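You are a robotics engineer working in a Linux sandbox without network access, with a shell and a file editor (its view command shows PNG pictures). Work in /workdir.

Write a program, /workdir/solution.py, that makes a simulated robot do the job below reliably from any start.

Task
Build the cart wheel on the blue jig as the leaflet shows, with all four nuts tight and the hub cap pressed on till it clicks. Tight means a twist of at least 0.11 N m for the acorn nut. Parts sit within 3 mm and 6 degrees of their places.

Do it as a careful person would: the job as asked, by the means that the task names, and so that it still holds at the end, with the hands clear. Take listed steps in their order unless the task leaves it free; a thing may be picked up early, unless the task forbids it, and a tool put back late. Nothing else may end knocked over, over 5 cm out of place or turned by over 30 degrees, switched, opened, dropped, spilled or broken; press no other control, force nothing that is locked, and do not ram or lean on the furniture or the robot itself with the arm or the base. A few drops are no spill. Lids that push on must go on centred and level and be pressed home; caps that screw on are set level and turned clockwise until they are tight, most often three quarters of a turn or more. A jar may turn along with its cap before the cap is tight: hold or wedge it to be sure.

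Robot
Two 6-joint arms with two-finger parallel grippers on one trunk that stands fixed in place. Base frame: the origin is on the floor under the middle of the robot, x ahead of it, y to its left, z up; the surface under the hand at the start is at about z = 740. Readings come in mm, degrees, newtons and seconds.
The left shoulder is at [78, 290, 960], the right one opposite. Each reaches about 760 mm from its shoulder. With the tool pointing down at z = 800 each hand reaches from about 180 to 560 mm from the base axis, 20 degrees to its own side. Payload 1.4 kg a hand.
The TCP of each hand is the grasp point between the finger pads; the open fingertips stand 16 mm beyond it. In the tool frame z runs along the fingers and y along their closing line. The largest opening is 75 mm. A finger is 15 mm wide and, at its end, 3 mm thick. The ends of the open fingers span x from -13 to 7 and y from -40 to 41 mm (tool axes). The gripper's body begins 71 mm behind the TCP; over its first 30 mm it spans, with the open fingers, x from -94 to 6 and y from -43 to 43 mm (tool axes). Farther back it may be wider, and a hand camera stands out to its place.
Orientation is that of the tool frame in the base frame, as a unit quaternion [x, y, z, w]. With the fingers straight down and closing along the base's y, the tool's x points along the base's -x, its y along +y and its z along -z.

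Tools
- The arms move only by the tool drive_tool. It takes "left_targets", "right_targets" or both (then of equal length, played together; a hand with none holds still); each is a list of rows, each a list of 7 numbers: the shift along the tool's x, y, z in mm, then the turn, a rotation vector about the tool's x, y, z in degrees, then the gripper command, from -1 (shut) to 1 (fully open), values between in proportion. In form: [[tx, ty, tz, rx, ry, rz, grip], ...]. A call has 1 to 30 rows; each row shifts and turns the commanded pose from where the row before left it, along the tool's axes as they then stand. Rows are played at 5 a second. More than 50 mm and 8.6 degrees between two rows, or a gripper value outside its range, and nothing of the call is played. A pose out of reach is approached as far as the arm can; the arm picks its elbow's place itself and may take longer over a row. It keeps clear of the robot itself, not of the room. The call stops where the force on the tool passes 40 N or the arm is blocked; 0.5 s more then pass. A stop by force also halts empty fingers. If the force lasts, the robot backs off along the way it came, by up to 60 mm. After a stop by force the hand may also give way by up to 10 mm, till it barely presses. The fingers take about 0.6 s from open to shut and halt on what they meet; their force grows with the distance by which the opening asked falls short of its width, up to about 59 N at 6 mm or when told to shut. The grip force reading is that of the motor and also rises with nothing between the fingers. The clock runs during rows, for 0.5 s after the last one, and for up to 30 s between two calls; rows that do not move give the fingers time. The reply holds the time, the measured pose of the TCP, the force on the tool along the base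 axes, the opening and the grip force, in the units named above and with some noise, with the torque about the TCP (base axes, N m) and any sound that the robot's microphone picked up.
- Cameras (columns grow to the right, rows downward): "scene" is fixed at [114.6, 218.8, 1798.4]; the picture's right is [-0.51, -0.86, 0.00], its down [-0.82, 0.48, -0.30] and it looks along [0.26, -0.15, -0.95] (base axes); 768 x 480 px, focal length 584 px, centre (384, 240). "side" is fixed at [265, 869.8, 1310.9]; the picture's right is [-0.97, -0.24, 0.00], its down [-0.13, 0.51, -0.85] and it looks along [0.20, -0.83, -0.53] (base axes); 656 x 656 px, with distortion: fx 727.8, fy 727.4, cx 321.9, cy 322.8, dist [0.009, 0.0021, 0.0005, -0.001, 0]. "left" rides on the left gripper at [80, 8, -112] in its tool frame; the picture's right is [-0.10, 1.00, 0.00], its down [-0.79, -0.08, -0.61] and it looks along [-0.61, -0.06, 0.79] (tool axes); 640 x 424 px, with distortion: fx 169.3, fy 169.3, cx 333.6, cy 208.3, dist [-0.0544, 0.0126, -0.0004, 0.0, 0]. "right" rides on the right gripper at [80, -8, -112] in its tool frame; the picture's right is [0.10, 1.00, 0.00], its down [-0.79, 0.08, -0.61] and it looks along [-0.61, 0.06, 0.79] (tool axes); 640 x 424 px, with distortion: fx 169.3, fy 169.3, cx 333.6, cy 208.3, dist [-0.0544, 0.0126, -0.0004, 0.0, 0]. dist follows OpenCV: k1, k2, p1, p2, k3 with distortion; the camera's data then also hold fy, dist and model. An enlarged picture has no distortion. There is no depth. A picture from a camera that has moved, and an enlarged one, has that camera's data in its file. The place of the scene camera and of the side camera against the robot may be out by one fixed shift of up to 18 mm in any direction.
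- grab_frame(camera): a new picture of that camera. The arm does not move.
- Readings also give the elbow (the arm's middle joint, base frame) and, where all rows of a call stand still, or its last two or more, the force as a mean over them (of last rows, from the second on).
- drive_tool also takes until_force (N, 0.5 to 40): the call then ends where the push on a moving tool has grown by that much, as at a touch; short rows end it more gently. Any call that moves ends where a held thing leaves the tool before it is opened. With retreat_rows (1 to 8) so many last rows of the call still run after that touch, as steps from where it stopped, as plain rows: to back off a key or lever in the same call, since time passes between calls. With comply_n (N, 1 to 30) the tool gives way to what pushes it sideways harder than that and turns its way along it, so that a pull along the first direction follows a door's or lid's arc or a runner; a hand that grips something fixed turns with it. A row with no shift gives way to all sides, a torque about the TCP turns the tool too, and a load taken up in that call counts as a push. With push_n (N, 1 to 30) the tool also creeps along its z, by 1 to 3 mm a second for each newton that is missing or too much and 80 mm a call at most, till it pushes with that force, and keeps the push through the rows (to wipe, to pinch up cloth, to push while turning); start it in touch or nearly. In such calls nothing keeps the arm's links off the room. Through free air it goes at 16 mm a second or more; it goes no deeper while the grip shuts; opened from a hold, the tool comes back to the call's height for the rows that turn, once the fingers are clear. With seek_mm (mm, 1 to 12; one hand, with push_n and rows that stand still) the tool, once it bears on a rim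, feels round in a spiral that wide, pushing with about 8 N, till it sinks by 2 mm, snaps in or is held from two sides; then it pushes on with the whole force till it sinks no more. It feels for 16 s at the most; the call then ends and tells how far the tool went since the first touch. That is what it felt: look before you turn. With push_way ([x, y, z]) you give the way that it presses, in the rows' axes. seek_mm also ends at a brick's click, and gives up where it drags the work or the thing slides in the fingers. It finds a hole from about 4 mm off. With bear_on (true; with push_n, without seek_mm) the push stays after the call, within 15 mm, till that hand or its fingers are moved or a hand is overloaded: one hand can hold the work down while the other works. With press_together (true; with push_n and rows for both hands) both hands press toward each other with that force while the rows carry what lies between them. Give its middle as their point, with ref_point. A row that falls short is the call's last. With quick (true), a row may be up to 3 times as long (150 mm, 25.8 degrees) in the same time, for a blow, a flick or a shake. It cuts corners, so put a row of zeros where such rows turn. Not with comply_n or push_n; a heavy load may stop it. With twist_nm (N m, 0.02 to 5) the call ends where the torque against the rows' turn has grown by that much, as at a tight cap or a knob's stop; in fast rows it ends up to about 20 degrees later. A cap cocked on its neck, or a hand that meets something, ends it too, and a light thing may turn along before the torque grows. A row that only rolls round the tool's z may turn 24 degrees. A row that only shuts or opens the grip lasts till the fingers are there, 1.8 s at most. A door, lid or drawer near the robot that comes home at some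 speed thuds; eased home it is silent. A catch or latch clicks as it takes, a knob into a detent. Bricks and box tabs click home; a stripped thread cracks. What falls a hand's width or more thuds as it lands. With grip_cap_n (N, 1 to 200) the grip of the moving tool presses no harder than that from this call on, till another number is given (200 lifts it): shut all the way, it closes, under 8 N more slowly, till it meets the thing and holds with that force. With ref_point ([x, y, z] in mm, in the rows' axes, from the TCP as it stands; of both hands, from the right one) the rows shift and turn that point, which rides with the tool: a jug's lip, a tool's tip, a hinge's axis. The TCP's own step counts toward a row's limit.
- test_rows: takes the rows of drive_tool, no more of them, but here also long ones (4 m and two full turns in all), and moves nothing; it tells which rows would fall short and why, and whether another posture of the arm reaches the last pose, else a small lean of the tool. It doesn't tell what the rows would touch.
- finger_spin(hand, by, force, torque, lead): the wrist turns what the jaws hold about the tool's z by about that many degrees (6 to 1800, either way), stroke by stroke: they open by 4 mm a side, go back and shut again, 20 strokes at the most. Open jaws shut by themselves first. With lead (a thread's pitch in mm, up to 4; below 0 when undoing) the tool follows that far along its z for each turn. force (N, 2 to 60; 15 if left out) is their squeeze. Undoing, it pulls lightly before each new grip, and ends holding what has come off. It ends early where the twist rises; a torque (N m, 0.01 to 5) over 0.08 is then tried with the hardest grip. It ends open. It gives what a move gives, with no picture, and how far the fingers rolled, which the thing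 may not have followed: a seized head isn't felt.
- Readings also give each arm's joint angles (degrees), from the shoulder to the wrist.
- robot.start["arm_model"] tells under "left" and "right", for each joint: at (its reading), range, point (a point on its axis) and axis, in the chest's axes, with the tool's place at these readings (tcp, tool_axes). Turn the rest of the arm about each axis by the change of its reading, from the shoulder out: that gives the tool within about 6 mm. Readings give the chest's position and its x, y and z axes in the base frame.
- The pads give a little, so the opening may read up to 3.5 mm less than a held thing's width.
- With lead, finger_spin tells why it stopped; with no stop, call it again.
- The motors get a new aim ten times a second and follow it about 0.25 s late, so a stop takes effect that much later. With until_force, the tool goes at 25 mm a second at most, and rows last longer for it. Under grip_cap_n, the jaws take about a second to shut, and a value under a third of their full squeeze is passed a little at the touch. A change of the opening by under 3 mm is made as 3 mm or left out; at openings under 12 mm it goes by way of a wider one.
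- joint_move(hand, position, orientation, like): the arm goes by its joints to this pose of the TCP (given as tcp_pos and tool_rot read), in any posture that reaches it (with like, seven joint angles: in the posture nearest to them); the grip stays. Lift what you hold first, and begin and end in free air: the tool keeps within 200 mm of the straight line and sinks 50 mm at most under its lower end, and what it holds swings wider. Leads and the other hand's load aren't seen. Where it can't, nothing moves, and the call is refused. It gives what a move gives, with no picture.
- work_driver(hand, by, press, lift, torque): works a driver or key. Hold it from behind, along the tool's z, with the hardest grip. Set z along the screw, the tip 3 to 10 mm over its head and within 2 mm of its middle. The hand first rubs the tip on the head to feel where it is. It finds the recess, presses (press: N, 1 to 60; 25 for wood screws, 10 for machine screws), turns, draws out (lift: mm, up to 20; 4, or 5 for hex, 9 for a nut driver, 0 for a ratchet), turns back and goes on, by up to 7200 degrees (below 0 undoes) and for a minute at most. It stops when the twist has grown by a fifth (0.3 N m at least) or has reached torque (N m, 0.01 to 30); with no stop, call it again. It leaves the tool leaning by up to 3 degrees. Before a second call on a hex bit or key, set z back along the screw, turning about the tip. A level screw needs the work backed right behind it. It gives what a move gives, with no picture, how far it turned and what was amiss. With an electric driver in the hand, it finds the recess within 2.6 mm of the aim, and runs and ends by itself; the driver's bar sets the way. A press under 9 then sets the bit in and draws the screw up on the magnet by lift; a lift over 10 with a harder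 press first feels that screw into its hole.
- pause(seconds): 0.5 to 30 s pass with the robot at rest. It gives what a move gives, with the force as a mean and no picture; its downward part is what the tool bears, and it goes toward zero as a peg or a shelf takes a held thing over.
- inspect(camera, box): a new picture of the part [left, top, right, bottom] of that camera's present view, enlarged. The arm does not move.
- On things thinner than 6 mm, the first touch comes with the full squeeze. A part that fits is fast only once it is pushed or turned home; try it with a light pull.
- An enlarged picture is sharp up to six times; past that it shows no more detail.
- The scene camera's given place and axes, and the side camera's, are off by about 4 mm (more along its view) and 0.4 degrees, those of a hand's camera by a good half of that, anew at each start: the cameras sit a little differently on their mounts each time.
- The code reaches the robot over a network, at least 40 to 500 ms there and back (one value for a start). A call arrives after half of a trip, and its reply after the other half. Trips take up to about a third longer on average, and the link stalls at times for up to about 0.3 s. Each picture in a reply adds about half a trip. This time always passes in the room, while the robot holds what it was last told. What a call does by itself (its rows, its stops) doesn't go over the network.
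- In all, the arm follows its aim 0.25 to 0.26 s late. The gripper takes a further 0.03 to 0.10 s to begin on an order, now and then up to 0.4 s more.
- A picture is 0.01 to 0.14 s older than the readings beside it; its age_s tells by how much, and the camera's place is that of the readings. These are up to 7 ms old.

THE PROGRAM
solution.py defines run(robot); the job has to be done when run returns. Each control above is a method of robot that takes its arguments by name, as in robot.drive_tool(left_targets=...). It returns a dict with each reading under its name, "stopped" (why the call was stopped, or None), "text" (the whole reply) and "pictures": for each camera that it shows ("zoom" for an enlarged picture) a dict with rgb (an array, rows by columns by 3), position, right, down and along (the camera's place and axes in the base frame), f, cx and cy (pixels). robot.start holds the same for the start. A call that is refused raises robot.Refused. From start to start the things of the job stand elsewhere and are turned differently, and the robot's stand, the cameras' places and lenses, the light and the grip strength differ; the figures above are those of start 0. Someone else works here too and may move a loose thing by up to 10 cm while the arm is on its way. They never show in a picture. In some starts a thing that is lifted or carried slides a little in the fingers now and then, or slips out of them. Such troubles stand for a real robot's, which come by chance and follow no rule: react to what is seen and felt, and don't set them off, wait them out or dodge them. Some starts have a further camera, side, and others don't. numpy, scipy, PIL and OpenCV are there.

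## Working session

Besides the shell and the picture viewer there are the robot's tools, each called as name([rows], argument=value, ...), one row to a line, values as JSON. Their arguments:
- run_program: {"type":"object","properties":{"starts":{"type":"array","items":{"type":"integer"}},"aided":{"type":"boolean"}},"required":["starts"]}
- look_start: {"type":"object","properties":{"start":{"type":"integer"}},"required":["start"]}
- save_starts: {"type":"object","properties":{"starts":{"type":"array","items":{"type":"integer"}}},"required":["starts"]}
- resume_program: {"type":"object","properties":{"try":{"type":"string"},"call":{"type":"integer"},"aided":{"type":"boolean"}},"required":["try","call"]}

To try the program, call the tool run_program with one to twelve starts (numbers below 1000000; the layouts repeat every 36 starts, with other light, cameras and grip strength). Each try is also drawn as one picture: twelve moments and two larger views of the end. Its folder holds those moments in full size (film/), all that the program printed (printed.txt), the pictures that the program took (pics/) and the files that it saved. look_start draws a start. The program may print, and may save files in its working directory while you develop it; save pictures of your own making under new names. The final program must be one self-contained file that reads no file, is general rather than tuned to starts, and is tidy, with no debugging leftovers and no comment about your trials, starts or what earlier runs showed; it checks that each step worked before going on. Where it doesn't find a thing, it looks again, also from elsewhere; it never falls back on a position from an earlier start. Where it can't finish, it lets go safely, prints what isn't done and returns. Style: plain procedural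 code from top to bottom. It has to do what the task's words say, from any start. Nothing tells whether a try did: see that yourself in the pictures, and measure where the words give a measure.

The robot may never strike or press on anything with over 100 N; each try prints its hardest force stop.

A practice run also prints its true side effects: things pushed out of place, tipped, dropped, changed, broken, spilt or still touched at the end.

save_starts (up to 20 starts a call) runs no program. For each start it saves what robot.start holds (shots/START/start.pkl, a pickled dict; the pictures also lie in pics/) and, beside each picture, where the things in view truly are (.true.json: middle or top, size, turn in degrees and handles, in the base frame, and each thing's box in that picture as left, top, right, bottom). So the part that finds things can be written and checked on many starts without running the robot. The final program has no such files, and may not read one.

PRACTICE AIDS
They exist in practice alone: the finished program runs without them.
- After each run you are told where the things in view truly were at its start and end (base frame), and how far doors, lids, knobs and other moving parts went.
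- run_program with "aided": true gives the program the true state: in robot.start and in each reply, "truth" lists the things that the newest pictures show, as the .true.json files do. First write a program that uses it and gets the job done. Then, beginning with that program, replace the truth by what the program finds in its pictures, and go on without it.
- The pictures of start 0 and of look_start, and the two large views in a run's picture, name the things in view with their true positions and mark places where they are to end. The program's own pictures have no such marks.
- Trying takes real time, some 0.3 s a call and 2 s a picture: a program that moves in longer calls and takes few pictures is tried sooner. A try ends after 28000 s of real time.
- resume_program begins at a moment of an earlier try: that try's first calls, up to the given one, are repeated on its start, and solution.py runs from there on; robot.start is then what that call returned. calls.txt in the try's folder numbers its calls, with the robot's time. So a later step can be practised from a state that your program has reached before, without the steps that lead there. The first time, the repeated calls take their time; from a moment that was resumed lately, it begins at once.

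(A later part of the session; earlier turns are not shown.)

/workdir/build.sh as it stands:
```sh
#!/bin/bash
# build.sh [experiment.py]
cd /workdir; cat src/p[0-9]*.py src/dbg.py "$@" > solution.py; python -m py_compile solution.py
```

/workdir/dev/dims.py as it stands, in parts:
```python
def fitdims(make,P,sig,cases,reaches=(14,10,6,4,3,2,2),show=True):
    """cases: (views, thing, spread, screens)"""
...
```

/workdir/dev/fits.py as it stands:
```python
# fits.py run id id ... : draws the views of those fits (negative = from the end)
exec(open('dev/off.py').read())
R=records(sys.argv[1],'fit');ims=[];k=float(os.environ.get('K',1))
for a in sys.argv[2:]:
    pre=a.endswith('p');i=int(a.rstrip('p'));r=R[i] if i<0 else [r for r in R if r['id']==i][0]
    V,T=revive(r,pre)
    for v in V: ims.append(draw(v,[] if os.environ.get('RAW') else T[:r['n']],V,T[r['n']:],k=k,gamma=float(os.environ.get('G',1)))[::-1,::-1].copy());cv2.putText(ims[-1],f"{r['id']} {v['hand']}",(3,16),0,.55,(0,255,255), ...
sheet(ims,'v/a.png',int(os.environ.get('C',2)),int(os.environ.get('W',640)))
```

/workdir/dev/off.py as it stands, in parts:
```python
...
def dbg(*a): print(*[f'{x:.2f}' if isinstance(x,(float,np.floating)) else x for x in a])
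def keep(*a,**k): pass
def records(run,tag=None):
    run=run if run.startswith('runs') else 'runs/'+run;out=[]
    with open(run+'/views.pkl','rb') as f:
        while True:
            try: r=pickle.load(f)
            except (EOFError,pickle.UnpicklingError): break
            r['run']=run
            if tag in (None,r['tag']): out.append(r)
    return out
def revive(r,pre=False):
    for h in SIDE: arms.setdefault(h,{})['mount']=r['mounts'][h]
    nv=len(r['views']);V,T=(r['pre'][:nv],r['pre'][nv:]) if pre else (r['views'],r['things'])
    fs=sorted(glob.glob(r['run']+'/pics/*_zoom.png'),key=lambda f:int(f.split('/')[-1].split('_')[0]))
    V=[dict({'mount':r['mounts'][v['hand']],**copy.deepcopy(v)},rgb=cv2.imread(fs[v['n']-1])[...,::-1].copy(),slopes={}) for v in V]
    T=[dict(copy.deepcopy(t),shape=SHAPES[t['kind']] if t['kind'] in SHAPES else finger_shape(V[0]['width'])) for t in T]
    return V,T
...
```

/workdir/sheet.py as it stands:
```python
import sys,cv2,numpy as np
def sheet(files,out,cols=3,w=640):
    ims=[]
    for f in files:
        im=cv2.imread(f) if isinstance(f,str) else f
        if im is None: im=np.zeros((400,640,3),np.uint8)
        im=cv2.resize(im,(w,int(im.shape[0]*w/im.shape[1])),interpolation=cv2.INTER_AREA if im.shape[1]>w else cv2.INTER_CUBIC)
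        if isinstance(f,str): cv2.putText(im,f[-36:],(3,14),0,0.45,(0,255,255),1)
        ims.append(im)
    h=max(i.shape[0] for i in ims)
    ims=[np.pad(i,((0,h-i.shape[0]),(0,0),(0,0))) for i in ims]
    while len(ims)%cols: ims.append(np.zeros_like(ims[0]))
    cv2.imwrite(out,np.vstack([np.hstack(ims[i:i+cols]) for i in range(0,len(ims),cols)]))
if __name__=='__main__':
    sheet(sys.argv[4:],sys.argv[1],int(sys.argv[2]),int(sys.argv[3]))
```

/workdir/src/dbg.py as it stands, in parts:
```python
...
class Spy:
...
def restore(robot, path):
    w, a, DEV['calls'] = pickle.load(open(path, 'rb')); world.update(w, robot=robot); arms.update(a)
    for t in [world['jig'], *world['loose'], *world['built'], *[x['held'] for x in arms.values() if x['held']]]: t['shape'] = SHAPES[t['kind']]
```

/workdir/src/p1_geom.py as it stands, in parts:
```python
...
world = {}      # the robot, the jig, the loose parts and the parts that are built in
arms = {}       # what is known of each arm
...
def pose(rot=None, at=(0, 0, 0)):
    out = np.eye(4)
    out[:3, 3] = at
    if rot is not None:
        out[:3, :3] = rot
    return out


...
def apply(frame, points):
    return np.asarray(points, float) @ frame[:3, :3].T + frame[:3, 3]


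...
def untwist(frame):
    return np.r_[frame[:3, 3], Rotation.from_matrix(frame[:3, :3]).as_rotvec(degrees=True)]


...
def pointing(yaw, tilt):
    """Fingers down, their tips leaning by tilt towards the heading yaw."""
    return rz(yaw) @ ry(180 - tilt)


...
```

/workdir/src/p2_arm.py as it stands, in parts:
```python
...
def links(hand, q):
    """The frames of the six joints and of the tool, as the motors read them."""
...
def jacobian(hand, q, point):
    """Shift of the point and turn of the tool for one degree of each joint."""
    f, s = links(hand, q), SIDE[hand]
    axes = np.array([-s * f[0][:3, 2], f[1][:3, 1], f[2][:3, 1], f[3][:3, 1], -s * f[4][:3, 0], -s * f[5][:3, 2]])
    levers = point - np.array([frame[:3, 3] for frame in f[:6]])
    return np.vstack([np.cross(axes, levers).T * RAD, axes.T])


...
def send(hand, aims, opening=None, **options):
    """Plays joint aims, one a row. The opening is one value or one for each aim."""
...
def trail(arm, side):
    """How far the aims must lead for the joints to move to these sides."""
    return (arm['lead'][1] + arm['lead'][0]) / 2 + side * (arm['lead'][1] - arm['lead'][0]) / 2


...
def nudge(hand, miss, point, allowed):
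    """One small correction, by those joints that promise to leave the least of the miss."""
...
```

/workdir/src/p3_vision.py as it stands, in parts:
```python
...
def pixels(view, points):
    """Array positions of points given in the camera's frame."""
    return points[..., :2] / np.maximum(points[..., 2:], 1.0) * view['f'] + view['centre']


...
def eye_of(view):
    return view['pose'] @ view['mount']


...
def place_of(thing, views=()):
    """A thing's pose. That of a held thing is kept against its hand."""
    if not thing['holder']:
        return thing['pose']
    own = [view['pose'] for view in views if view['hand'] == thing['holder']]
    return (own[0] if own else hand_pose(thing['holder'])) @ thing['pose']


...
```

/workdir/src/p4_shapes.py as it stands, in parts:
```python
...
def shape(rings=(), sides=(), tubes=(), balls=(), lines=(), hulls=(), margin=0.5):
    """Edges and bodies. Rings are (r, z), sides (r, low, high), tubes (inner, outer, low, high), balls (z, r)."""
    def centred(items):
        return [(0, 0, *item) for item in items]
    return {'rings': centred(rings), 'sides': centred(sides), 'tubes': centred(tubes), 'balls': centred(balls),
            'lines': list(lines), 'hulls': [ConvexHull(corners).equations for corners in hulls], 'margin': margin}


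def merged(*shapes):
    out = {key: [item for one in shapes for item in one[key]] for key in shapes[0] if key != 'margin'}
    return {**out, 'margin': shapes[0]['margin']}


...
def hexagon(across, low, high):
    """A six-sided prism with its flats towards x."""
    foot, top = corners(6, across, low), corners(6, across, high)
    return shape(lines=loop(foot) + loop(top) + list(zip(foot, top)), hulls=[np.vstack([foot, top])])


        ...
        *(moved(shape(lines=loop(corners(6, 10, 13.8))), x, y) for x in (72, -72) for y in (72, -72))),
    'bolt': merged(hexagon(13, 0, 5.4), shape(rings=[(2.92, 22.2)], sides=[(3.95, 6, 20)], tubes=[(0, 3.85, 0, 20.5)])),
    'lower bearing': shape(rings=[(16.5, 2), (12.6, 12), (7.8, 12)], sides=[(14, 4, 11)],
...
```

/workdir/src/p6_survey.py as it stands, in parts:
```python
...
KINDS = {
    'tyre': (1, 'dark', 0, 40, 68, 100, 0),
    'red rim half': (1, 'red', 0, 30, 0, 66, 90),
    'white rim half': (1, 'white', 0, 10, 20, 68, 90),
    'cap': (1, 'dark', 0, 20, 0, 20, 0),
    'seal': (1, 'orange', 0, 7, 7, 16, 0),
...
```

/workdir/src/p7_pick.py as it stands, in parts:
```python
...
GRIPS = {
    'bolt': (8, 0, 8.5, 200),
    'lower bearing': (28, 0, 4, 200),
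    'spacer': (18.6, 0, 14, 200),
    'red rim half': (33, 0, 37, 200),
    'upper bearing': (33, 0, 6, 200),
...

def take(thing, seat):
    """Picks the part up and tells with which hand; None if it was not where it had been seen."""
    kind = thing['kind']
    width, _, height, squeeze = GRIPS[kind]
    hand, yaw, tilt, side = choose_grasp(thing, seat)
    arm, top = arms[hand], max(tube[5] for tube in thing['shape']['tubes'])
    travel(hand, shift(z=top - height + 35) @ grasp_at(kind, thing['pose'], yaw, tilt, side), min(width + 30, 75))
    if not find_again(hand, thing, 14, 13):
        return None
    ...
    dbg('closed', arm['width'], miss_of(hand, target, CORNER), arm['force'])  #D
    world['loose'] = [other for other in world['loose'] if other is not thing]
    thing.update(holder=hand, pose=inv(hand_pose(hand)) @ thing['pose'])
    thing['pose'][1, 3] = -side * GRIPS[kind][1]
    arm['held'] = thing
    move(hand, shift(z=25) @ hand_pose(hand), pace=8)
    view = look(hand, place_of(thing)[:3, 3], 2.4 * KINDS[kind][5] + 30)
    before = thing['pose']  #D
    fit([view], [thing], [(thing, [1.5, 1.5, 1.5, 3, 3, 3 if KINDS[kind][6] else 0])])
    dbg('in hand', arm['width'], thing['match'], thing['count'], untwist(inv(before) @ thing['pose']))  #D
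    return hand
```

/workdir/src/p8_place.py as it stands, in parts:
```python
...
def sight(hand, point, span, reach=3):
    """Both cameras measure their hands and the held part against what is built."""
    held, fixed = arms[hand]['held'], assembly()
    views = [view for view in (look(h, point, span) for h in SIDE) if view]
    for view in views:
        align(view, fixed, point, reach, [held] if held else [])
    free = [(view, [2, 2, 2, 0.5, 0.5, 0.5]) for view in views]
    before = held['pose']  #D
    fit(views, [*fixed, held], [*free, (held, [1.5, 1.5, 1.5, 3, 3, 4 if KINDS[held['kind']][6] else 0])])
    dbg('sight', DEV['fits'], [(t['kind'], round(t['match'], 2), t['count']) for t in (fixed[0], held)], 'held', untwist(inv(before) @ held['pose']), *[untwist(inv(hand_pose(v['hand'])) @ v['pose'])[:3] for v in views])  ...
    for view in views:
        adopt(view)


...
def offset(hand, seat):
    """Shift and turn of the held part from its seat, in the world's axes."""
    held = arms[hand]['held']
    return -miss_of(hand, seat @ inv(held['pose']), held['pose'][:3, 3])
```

View /workdir/v/a.png

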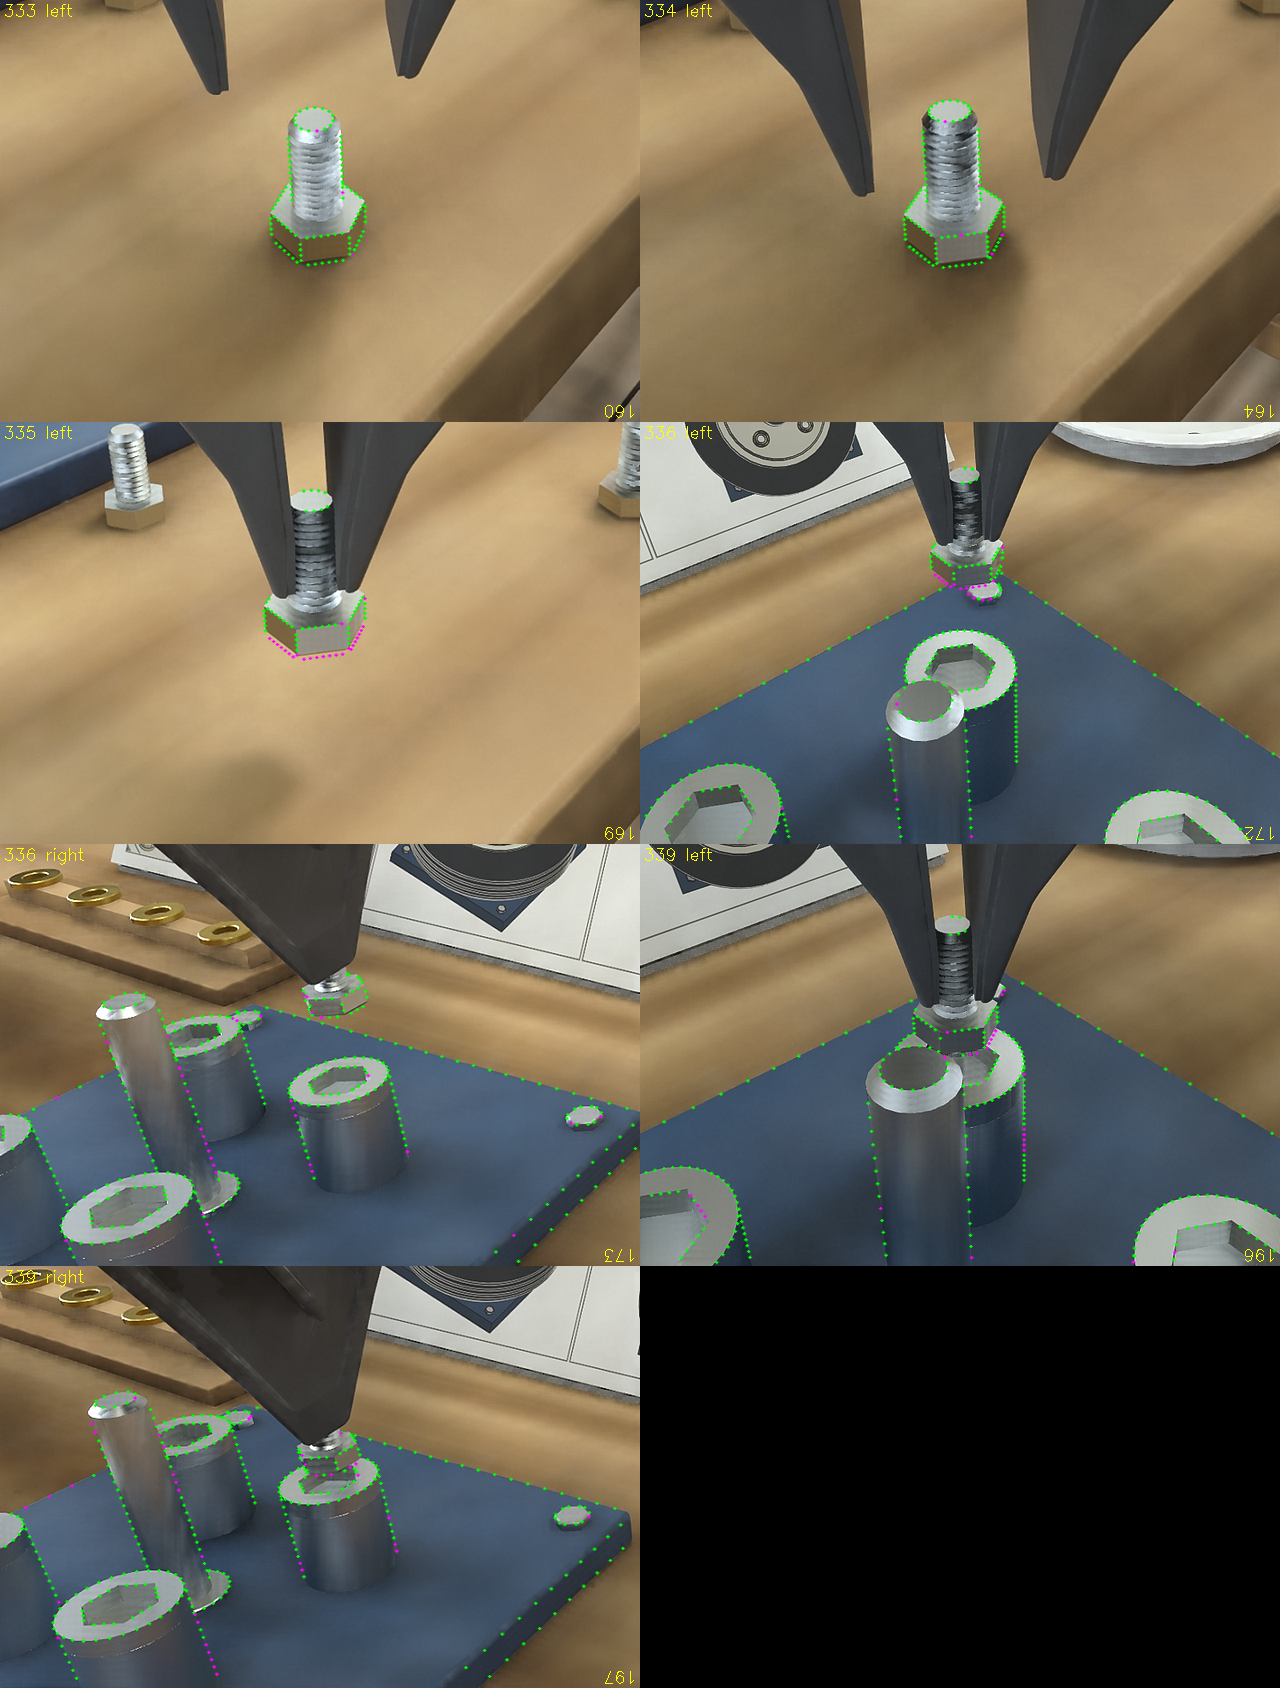

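```bash
cd /workdir && cat > /tmp/a.py <<'E'
exec(open('dev/off.py').read())
ims=[]
for run,ids in (('013_start0',(335,336)),('013_start2',(450,451)),('013_start8',(175,176))):
  for r in [r for r in records(run,'fit') if r['id'] in ids]:
    V,T=revive(r);t=[t for t in T if t['kind']=='bolt' and t['holder']][0]
    v=V[-1];c=pixels(v,apply(inv(eye_of(v))@place_of(t,V),[0,0,4]));d=norm(apply(inv(eye_of(v))@place_of(t,V),[0,0,0]))
    w=int(28*v['f']/d);im=cv2.getRectSubPix(v['rgb'][...,::-1].copy(),(w,w),tuple(map(float,c)));ims.append(cv2.resize(im[::-1,::-1],(350,350),interpolation=cv2.INTER_CUBIC))
sheet(ims,'v/a.png',3,350)
E
python /tmp/a.py
cat > dev/e10.py <<'E'
def run(robot):
    restore(Spy(robot),'/workdir/runs/013_start0/state_hover.pkl');hand='left';seat=world['seat'];held=arms[hand]['held'];arm=arms[hand]
    dbg('off',offset(hand,seat))
    way=(links(hand,arm['q'])[-1][:3,:3].T@[0,0,-1.]).tolist()
    r=send(hand,[arm['aim']]*5,push_n=8,seek_mm=3,push_way=way);dbg(r['stopped'],arm['force'],'off',offset(hand,seat))
    sight(hand,seat[:3,3]+[0,0,8],110);dbg('off',offset(hand,seat))
    r=send(hand,[arm['aim']]*3);dbg(r['stopped'],arm['force'],'off',offset(hand,seat),arm['aim']-arm['q'])
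E
./build.sh dev/e10.py
```

```text
(no output)
```

View /workdir/v/a.png

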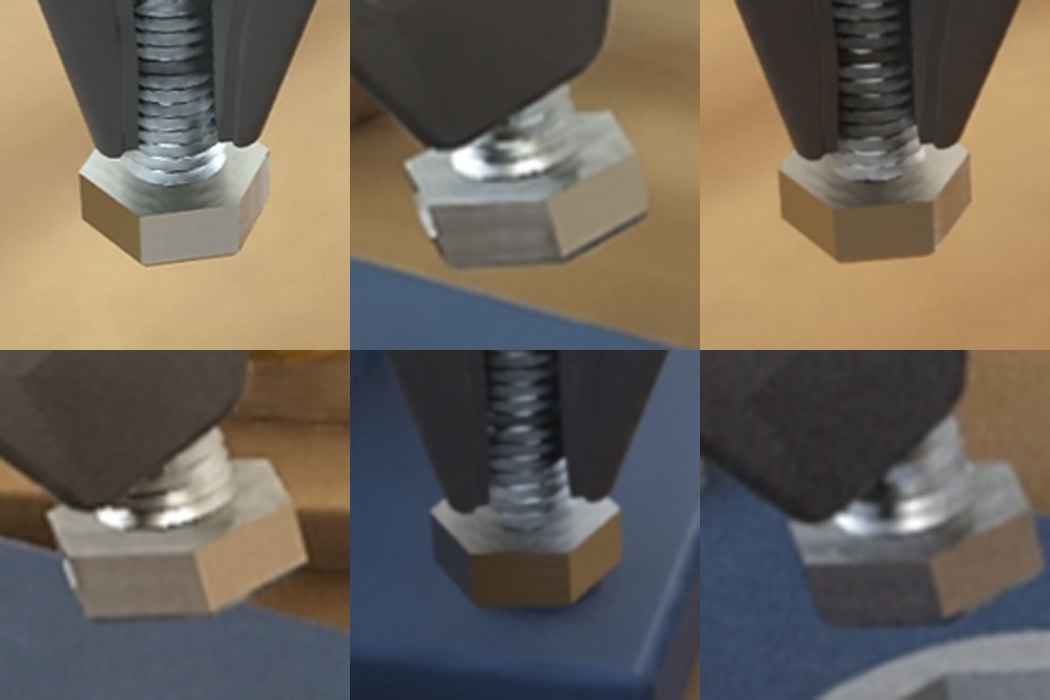

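resume_program(try="013_start0", call=197)

```text
start 0: the program ran to its end; ended at 203 s after 4 calls; force stops 0; side effects: cw bolt is still touched; picture: runs/014_start0/film.png
truly, at the start (base frame, mm): 
truly, at the end (base frame, mm):
```

```bash
cd /workdir && cat runs/014_start0/log.txt | cut -c1-420; ls runs/014_start0/pics; python dev/fits.py 014_start0 -1
```

```text
[197|0s] off [ 1.15 -1.13 10.65 -0.15 -0.5   0.68]
[198|201s] None [-0.5  0.1  4.8] off [ 23.86 -15.39 -24.96  -3.19  -5.3    0.69]
[200|201s] sight 1 [('jig', 0.94, 542), ('bolt', 0.77, 30)] held [ 0.12 -0.01  0.13  0.1  -0.56 -0.14] [-0.82  0.65 -1.21] [ 0.29 -0.13 -0.31]
[200|201s] off [ 24.38 -14.94 -23.36  -3.3   -5.82   0.6 ]
[201|203s] None [-0.2  0.7  3.2] off [ 24.39 -14.94 -23.37  -3.31  -5.82   0.61] [-0.04 -5.58 -3.44 11.18 -0.45 -0.46]
223_zoom.json
223_zoom.png
227_zoom.json
227_zoom.png
228_zoom.json
228_zoom.png
```

View /workdir/v/a.png

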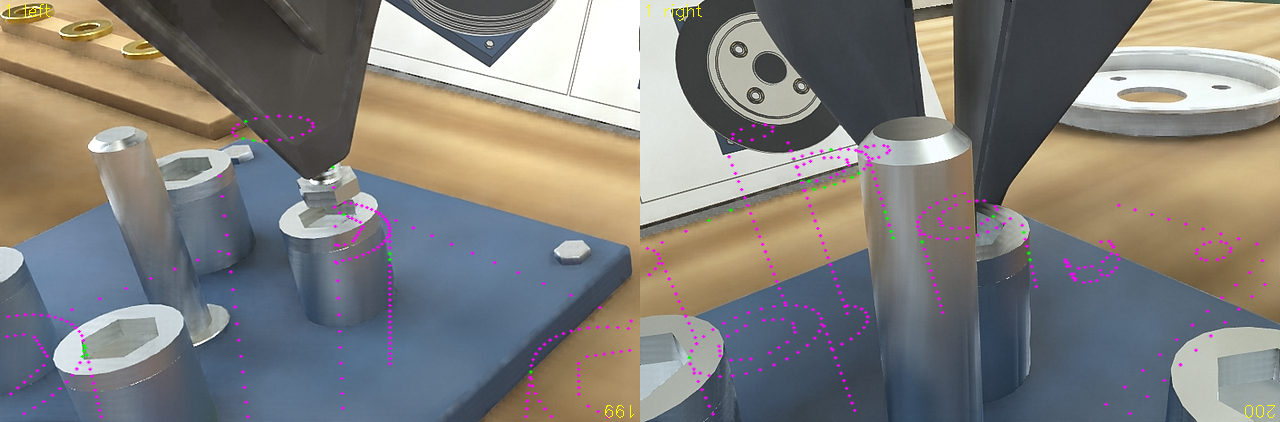

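```bash
cd /workdir && python - <<'E'
p='dev/off.py';s=open(p).read()
s=s.replace("    V=[dict({'mount'","    if len(fs)>max(v['n'] for x in records(r['run']) for v in x['views']) and not os.path.exists(r['run']+'/state_cal.pkl'): fs=fs[1:]\n    V=[dict({'mount'")
s=s.replace("def records(run,tag=None):","import functools\n@functools.lru_cache(None)\ndef records(run,tag=None):")
open(p,'w').write(s)
E
cat runs/014_start0/calls.txt | tail -5 | cut -c1-600; ls runs/014_start0/film; python dev/fits.py 014_start0 -1
```

```text
197 188.7 s inspect
198 201.4 s drive_tool
199 201.5 s inspect
200 201.6 s inspect
201 202.9 s drive_tool
00_0s.png
01_19s.png
02_31s.png
03_53s.png
04_65s.png
05_83s.png
06_95s.png
07_115s.png
08_133s.png
09_160s.png
10_179s.png
11_203s.png
```

View /workdir/runs/014_start0/film.png

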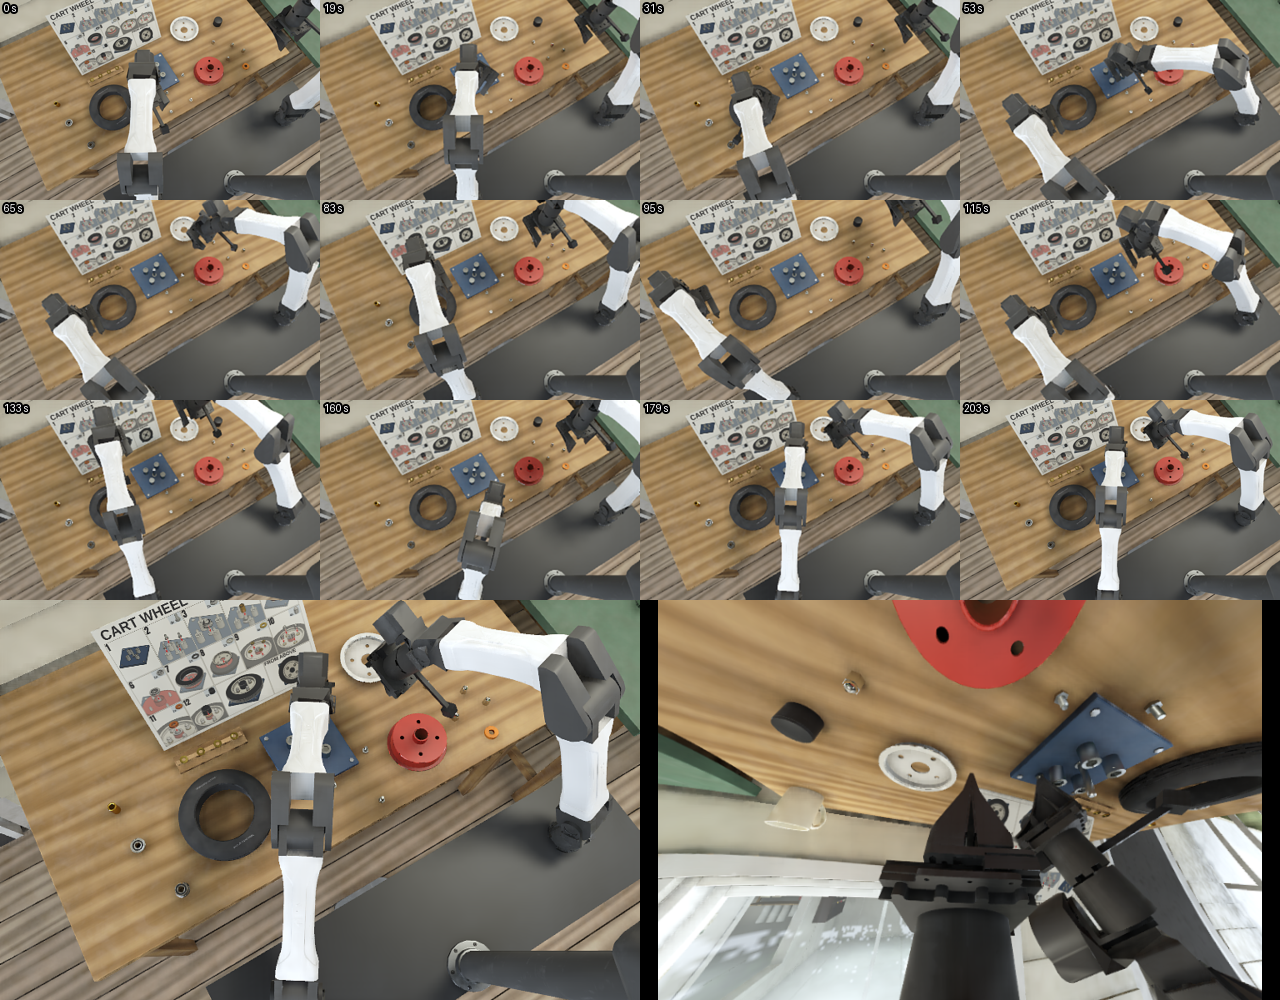

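```bash
cd /workdir && cat > /tmp/a.py <<'E'
exec(open('dev/off.py').read());exec(open('dev/dims.py').read())
cases=[]
for run,ids in (('013_start0',(336,337,338,339)),('013_start2',(451,452,453,454)),('013_start8',(178,179))):
  for r in [r for r in records(run,'fit') if r['id'] in ids]:
    V,T=revive(r);t=T[1];cases.append((V,t,np.array([1,1,1,2,2,3]),[T[0]]))
make=lambda p:merged(hexagon(p['af'],p['z0'],p['h']),shape(rings=[(p['rt'],p['H'])],sides=[(p['r'],6,20)],tubes=[(0,p['r']-.1,0,20.5)]))
P=fitdims(make,dict(af=13,z0=.8,h=5.4,rt=2.92,H=22.2,r=3.95),{'*':1,'H':0},cases,reaches=(5,4,3,2,2))
for c in cases: print(untwist(inv(pose(pointing(0,0)))@c[1]['pose']), c[1]['pose'][:3,2], apply(c[1]['pose'],[[0,0,8],[0,0,20]])[:,1])
E
python /tmp/a.py
```

```text
af=13.09(0.05) z0=0.76(0.08) h=5.20(0.06) rt=2.97(0.08) r=3.92(0.13) match 0.91
[ -3.85   0.01 -27.19   0.39  23.64   3.58] [-0.4   0.01 -0.92] [0.06 0.13]
[ -3.88   0.02 -26.74   0.85  23.5    4.53] [-0.4   0.   -0.92] [0.03 0.05]
[ -3.88   0.05 -26.8    0.85  23.72   3.71] [-0.4  -0.   -0.92] [0.04 0.02]
[ -3.84   0.01 -26.82   0.56  23.35   3.8 ] [-0.4   0.   -0.92] [0.04 0.09]
[ -4.56  -0.01 -26.64  15.68  26.71  58.65] [-0.49 -0.   -0.87] [-0.04 -0.08]
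[ -4.5   -0.02 -26.61  15.3   26.43  58.31] [-0.49 -0.   -0.87] [-0.03 -0.06]
[ -4.49  -0.   -26.68  15.73  26.38  58.4 ] [-0.49 -0.01 -0.87] [-0.07 -0.16]
[ -4.46  -0.01 -26.66  15.58  26.41  58.56] [-0.49 -0.   -0.87] [-0.04 -0.1 ]
[ -3.2   -0.04 -28.05  12.66  27.44  48.43] [-0.49 -0.   -0.87] [-0.04 -0.04]
[ -3.13  -0.01 -28.14  12.93  27.49  48.33] [-0.49 -0.   -0.87] [-0.04 -0.09]
```

```bash
cd /workdir && python - <<'E'
p='src/p4_shapes.py';s=open(p).read()
s=s.replace("merged(hexagon(13, 0, 5.4), shape(rings=[(2.92, 22.2)]","merged(hexagon(13.05, 0.75, 5.3), shape(rings=[(2.95, 22.2)]");open(p,'w').write(s)
p='src/p7_pick.py';s=open(p).read()
s=s.replace('''def take(thing, seat):''','''def play_in_hand(thing, size=1.0):
    """The ways in which a held part can lie otherwise than thought: along the pads, and turned about its axis."""
    kind, back = thing['kind'], thing['pose'][:3, :3].T
    loose = 1.5 if GRIPS[kind][1] else 0.15
    ways = block_diag(back * [1.5, loose, 1.5], back * [2 * loose, 3, 2 * loose])
    return size * np.c_[ways, [0, 0, 0, 0, 0, 4 if KINDS[kind][6] else 0]]


def take(thing, seat):''')
s=s.replace("[(thing, [1.5, 1.5, 1.5, 3, 3, 3 if KINDS[kind][6] else 0])]","[(thing, play_in_hand(thing))]")
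open(p,'w').write(s)
p='src/p8_place.py';s=open(p).read()
s=s.replace("(held, [1.5, 1.5, 1.5, 3, 3, 4 if KINDS[held['kind']][6] else 0])","(held, play_in_hand(held))")
open(p,'w').write(s)
E
cat > dev/e10.py <<'E'
def sink_way(hand,point):
    c=jacobian(hand,arms[hand]['q'],point)[:3,1];return c/-c[2],-1/c[2]
def shoulder(hand,by,rows=4,bias=True):
    arm=arms[hand];held=arm['held'];way,per=sink_way(hand,place_of(held)[:3,3])
    arm['side'][1]=np.sign(by);aim=arm['aim'].copy();aim[1]=arm['q'][1]+by*per+trail(arm,arm['side'])[1]
    if bias:
        s=np.array([0,0,0,.6,0,0]);aim=np.where(np.arange(6)==1,aim,arm['q']+trail(arm,s))
    first=aim.copy();first[1]-=by*per
    return send(hand,[first+(aim-first)*k for k in np.linspace(0,1,rows+1)]+[aim])
def run(robot):
    s=SRC;restore(Spy(robot),f'/workdir/runs/013_start{s}/state_hover.pkl');hand='left';seat=world['seat'];held=arms[hand]['held'];arm=arms[hand]
    global dbg;_d=dbg
    dbg=lambda *a:None if a[0]=='sight' else _d(*a)
    rng=np.random.default_rng(0);P=held['pose'][:3,3];top=seat[:3,3]+[0,0,5.4]
    for trial in range(10):
        want=np.r_[rng.normal(0,.5,2),0]
        for k in range(7):
            sight(hand,seat[:3,3]+[0,0,8],100);o=offset(hand,seat);way,_=sink_way(hand,top);gap=o[2]-5.4
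            e=np.r_[(o[:3]+way*gap-want)[:2],gap-np.clip(gap,1.5,4),o[3:]];allowed=np.array([.5,.5,1,2.5,2.5,2])
            if norm(e/allowed)<1.4 or k==6: break
            q0=arm['q'].copy();nudge(hand,-e,P,allowed);dbg('   nudge',e,arm['q']-q0)
        q0=arm['q'].copy();shoulder(hand,gap+5.4+3);a=offset(hand,seat);sight(hand,seat[:3,3]+[0,0,8],100)
        dbg('LAND',k,'pred',(o[:3]+way*gap)[:2],'gap',gap,o[3:],'->',offset(hand,seat),'read',a[:3],'dq',arm['q']-q0,arm['force'])
        shoulder(hand,-(8.5-offset(hand,seat)[2]),bias=False)
E
(echo SRC=0; cat dev/e10.py) > /tmp/e.py; ./build.sh /tmp/e.py
```

```text
(no output)
```

resume_program(try="013_start0", call=197)

```text
start 0: the program ran to its end; ended at 307 s after 228 calls; force stops 0; side effects: cw bolt is still touched; picture: runs/015_start0/film.png
truly, at the start (base frame, mm): 
truly, at the end (base frame, mm):
```

```bash
cd /workdir && cat runs/015_start0/log.txt | cut -c1-230 | sed 's/  */ /g'
```

```text
[200|190s] nudge [-0.39 -0.14 1.48 -0.04 -0.36 0.45] [ 0.01 -0.04 -0.03 -0.04 0.06 -0.06]
[203|192s] nudge [-0.27 -0.12 1.75 0.05 -0.29 0.37] [ 0.02 -0.02 -0.04 -0.46 -0.02 -0.28]
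[206|193s] nudge [ 1.68 -0.97 2.53 -0.13 -0.84 0.36] [-0.01 0.24 0.09 0.09 0. 0.01]
[209|194s] nudge [ 1.17 -0.54 2.41 -0.01 -0.69 0.39] [-0.02 0. 0.03 0.32 -0.05 0.37]
[212|196s] nudge [-0.17 0.11 1.87 0.3 -0.12 0.3 ] [ 0.03 0.04 -0.03 0.01 0.09 -0.1 ]
[215|197s] nudge [-0.16 0.18 1.72 0.23 -0.3 0.42] [-0.01 0.01 0.02 -0.01 -0.03 0.05]
[220|199s] LAND 6 pred [-0.14 0.23] gap 5.53 [ 0.33 -0.16 0.66] -> [-0.31 0.39 0.82 0.79 0.52 0.46] read [-0.51 0.21 0.59] dq [ 0.11 1.07 0.14 -0.38 0.07 -0.05] [-5.4 3. 0.3]
[224|203s] nudge [ 0.54 -0.45 -5.64 0.64 0.3 0.07] [-0.03 -0.93 -0.19 0.53 -0.04 -0.03]
[227|204s] nudge [-1.43 0.85 1.68 0.45 -0.02 0.58] [ 0.03 0.19 0.08 -1.29 0.01 0.04]
[230|205s] nudge [ 2.91 -1.83 2.82 -0.32 -1.22 0.89] [ 0.06 0. 0.12 0.66 0.08 -0.06]
[233|207s] nudge [ 0.24 -0.16 1.87 0.2 -0.45 0.55] [ 0.02 0.04 -0.04 0.09 -0.01 0.01]
[236|208s] nudge [ 0.23 -0.14 1.67 0.17 -0.51 0.76] [-0.04 0.43 0.13 0.62 -0.01 0.16]
[239|209s] nudge [-2.29 1.25 -1.46 0.74 0.43 1.04] [-0.03 0.05 -0.16 -0.35 -0.02 -0.07]
[244|211s] LAND 6 pred [-0.39 0.38] gap 0.37 [0.53 0.04 0.86] -> [-0.31 0.37 4.11 0.51 0.05 0.81] read [-0.52 0.37 3.13] dq [ 0.02 0.17 0.24 -0.37 -0.01 0.01] [-0.5 -0.4 1.5]
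[248|215s] nudge [-0.61 0.59 0. 0.43 -0.13 0.85] [ 0.06 -0.03 0.06 -0.02 -0.37 -1.55]
[251|216s] nudge [-0.24 1.19 0. 0.78 -0.42 -0.23] [-0.06 -0.03 0.06 -0.09 -0.23 0.49]
[254|218s] nudge [-0.8 0.16 0. 0.42 -0.28 -0.25] [ 0.06 -0.01 -0.05 -0.43 -0.04 -0.46]
[257|219s] nudge [ 1.11 -0.72 0.45 0.31 -0.77 -0.57] [-0.1 0.01 -0.08 0.13 0.02 -0.06]
[260|220s] nudge [ 0.86 -0.54 0.62 0.31 -0.79 -0.41] [ 0.04 -0.03 -0. -0.01 0.01 0.02]
[263|222s] nudge [ 0.84 -0.52 0.8 0.33 -0.8 -0.52] [-0. -0.01 -0. 0.01 -0. 0. ]
[268|224s] LAND 6 pred [ 0.52 -0.32] gap 4.91 [ 0.46 -0.58 -0.38] -> [-1.88 1.11 5.44 0.83 0.02 -0.83] read [-2.41 1.58 3.91] dq [-0.02 0.65 0.2 0.52 0.02 0.02] [-2.7 2.6 3.4]
[272|227s] nudge [-2.54 0.62 -1.27 0.93 0.21 0.05] [-0. -0.16 -0.04 -0.75 0.04 -0.47]
[275|229s] nudge [ 0.39 -0.72 0. 0.33 -1.05 -0.19] [-0.04 -0.08 0.1 -0.18 1.11 1.58]
[278|230s] nudge [ 1.49 1.15 0. 0.74 -1.05 1.15] [ 0. -0.02 -0. -0.02 -0.01 1.37]
[281|231s] nudge [ 0.84 0.13 0. 0.34 -0.58 2.61] [-0.03 -0. -0.03 0.09 -0.78 -2.12]
[284|233s] nudge [ 0.69 0.23 0. 0.63 -0.84 0.25] [ 0.04 -0.05 0.13 0.39 -0.09 0.63]
[287|234s] nudge [-1.52 0.57 0. 0.59 -0.28 0.84] [ 0.1 -0.01 -0.05 -0.67 0.01 -0.42]
[292|236s] LAND 6 pred [ 1.79 -0.35] gap 3.92 [ 0.35 -0.93 0.65] -> [-0.09 0.22 1.59 0.54 -0.46 1.29] read [-0.48 1.03 0.63] dq [-0.04 0.96 0.17 0.11 -0.03 0.08] [-1.8 0.9 1. ]
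[296|240s] nudge [ 1.01 0.39 -2.45 0.47 -0.55 0.78] [ 0.03 -0.49 0.17 0.55 -0.01 0.63]
[299|241s] nudge [-2.33 1.98 0. 1.16 0.88 0.95] [ 0.1 0. -0.07 -0.62 0.05 0.57]
[304|243s] LAND 2 pred [-0.04 -0.92] gap 3.08 [ 0.13 -0.31 1.78] -> [-0.64 0.01 3.95 0.36 -0.2 1.82] read [-1.29 0.13 2.25] dq [-0.06 0.67 0.25 -0.08 0.03 -0.06] [-5.3 2.7 1.2]
[308|247s] nudge [-0.29 -0.08 -2.66 0.42 -0.12 1.93] [ 0.01 0.02 -0.12 0.08 -0.02 -0.27]
[311|248s] nudge [-0.35 0.14 -2.38 0.52 -0.1 1.79] [ 0. -0.06 0.01 0.05 -0. 0. ]
[314|250s] nudge [-0.36 0.13 -2.14 0.57 -0.03 1.75] [ 0.04 -0.02 -0.03 0.04 0.01 -0.04]
[317|251s] nudge [-0.39 0.11 -1.86 0.47 -0.16 1.94] [-0.02 -0.04 0. -0. -0.46 -1.78]
[320|252s] nudge [-0.21 0.51 -1.32 0.7 -0.56 0.2 ] [-0.04 -0.02 -0.02 -0.01 -0.48 -0.86]
[323|254s] nudge [-0.58 -0.33 -1.1 0.6 -0.6 -1.69] [ 0.03 -0.49 -0.06 0.03 0.06 -0.63]
[328|256s] LAND 6 pred [-0.79 0.22] gap 5.41 [ 0.57 -1.03 -1.74] -> [-2.06 0.87 5.49 1.11 -0.2 -1.61] read [-2.55 1.1 3.73] dq [0.05 0.74 0.24 0.12 0.06 0.11] [-3.5 2.6 2.7]
[332|259s] nudge [-3.59 2.65 0. 1.34 0.14 -1.6 ] [ 0.04 0.01 -0.06 -0.14 0.1 0.35]
[335|261s] nudge [-2.17 1.27 0. 0.56 -0.8 -1.53] [-0.02 -0.03 -0. -0.49 -0.12 -0.08]
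[338|262s] nudge [-1.45 0.89 0. 0.67 -0.68 -1.88] [-0.03 -0.01 -0.07 -0.86 0.54 1.52]
[341|263s] nudge [ 1.8 -1.02 0.26 0.24 -0.89 0.23] [ 0. 0. -0. 0.36 0.19 0.05]
[344|265s] nudge [ 1.01 0.04 0.19 0.46 -0.8 0.35] [-0. -0.06 0.03 0.6 -0.01 0.5 ]
[347|266s] nudge [-1.31 0.87 0. 0.55 -0.28 0.91] [-0.05 0.01 -0.06 -0.31 0.02 0.03]
[352|268s] LAND 6 pred [-1.46 0.13] gap 4.35 [ 0.4 -0.51 0.97] -> [-1.44 0.09 4.73 0.45 -0.42 0.32] read [-2.02 0.25 3.23] dq [ 0.06 0.77 0.14 -0.16 -0.13 -0.05] [-2.1 2.8 1.8]
[356|272s] nudge [-0.97 0.57 1.7 0.37 -0.57 0.97] [ 0.03 0.18 0.29 -0.43 0.01 0.06]
[359|273s] nudge [-0.61 0.36 0.89 0.34 -0.62 1.4 ] [ 0.05 0.04 -0.01 -0.29 -0.47 -1.69]
[362|274s] nudge [ 0.71 -0.09 1.05 0.56 -1.08 -0.63] [-0.04 -0.02 0.15 -0.15 0.44 1.66]
[365|276s] nudge [ 0.53 -0.86 0.64 0.03 -0.98 0.99] [-0.02 0.01 -0.03 0.08 0.05 -0.64]
[368|277s] nudge [ 0.84 -0.26 0.5 0.34 -1.03 0.56] [ 0.03 0.02 -0.01 0.02 0.11 0.12]
[371|278s] nudge [ 1. 0.12 0.29 0.41 -1.11 0.8 ] [ 0. -0. 0.1 0.48 -0. 0.61]
[376|280s] LAND 6 pred [-1.91 0.54] gap 3.53 [ 0.49 -0.55 1.24] -> [-3.09 1.14 5.5 0.73 -0.17 1.12] read [-3.22 0.53 5.3 ] dq [ 0.13 0.24 0.36 -0.04 -0.06 -0.04] [-4.9 3.7 4.1]
[380|284s] nudge [-2.76 1.22 -1.1 0.64 -0.35 0.8 ] [ 0.02 -0.13 -0.03 -0.23 0.08 -0.19]
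[383|285s] nudge [-1.76 0.68 0. 0.45 -0.69 0.65] [ 0.02 -0.69 0.16 -1.15 -0.01 -0.3 ]
[386|287s] nudge [ 1.58 -1.09 4.89 -0.16 -1.95 1.29] [ 0.07 0.84 0.2 -0.17 -0. -0.12]
[389|288s] nudge [ 2.06 -1.37 0. 0.31 -1.35 0.67] [-0.01 0.04 -0.09 0.4 0.02 0.01]
[392|289s] nudge [ 0.77 -0.64 0. 0.32 -1.31 0.84] [ 0.01 0.01 -0.01 -0.01 0. 0. ]
[395|291s] nudge [ 0.75 -0.69 0. 0.33 -1.3 0.82] [-0.08 -0.02 0.1 0.81 -0.07 -0.34]
[400|293s] LAND 6 pred [-2.52 1.23] gap 0.88 [ 0.88 -0.67 0.28] -> [-2.89 1.4 5.53 0.96 -0.57 0.27] read [-2.71 1.31 5.01] dq [-0.01 0.16 -0.03 0.05 -0.03 0.07] [-3.3 1.4 4.2]
[404|296s] nudge [-3.04 0.81 -1.17 0.83 -0.76 0.2 ] [-0.08 -0.19 -0.06 -0.17 -0.07 -0.92]
[407|298s] nudge [-2.19 1.1 0. 0.91 -1.19 -0.35] [ 0.03 -0.13 -0.03 -0.63 0.1 -0.36]
[410|299s] nudge [ 0.55 -0.15 0.67 0.7 -1.8 -0.1 ] [ 0.02 -0.03 0.05 -0.06 -0.06 0.11]
[413|300s] nudge [ 0.54 -0.15 0.81 0.81 -1.64 -0.03] [-0. -0.02 -0. 0.01 0.07 0.33]
[416|302s] nudge [ 0.33 -0.36 0.98 0.68 -1.63 0.24] [-0.06 -0.03 0.04 -0.03 -0.06 -0.13]
[419|303s] nudge [ 0.31 -0.38 1.14 0.65 -1.67 0.12] [ 0.05 -0. -0.01 -0.04 0. 0.03]
[424|305s] LAND 6 pred [0.49 0.13] gap 5.31 [ 0.57 -1.73 0.03] -> [-0.22 0.41 3.7 0.81 -1.34 0.36] read [-0.54 0.87 2.79] dq [-0.04 0.79 0.4 -0.24 -0.04 0.02] [-3.2 0.8 1.9]
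```

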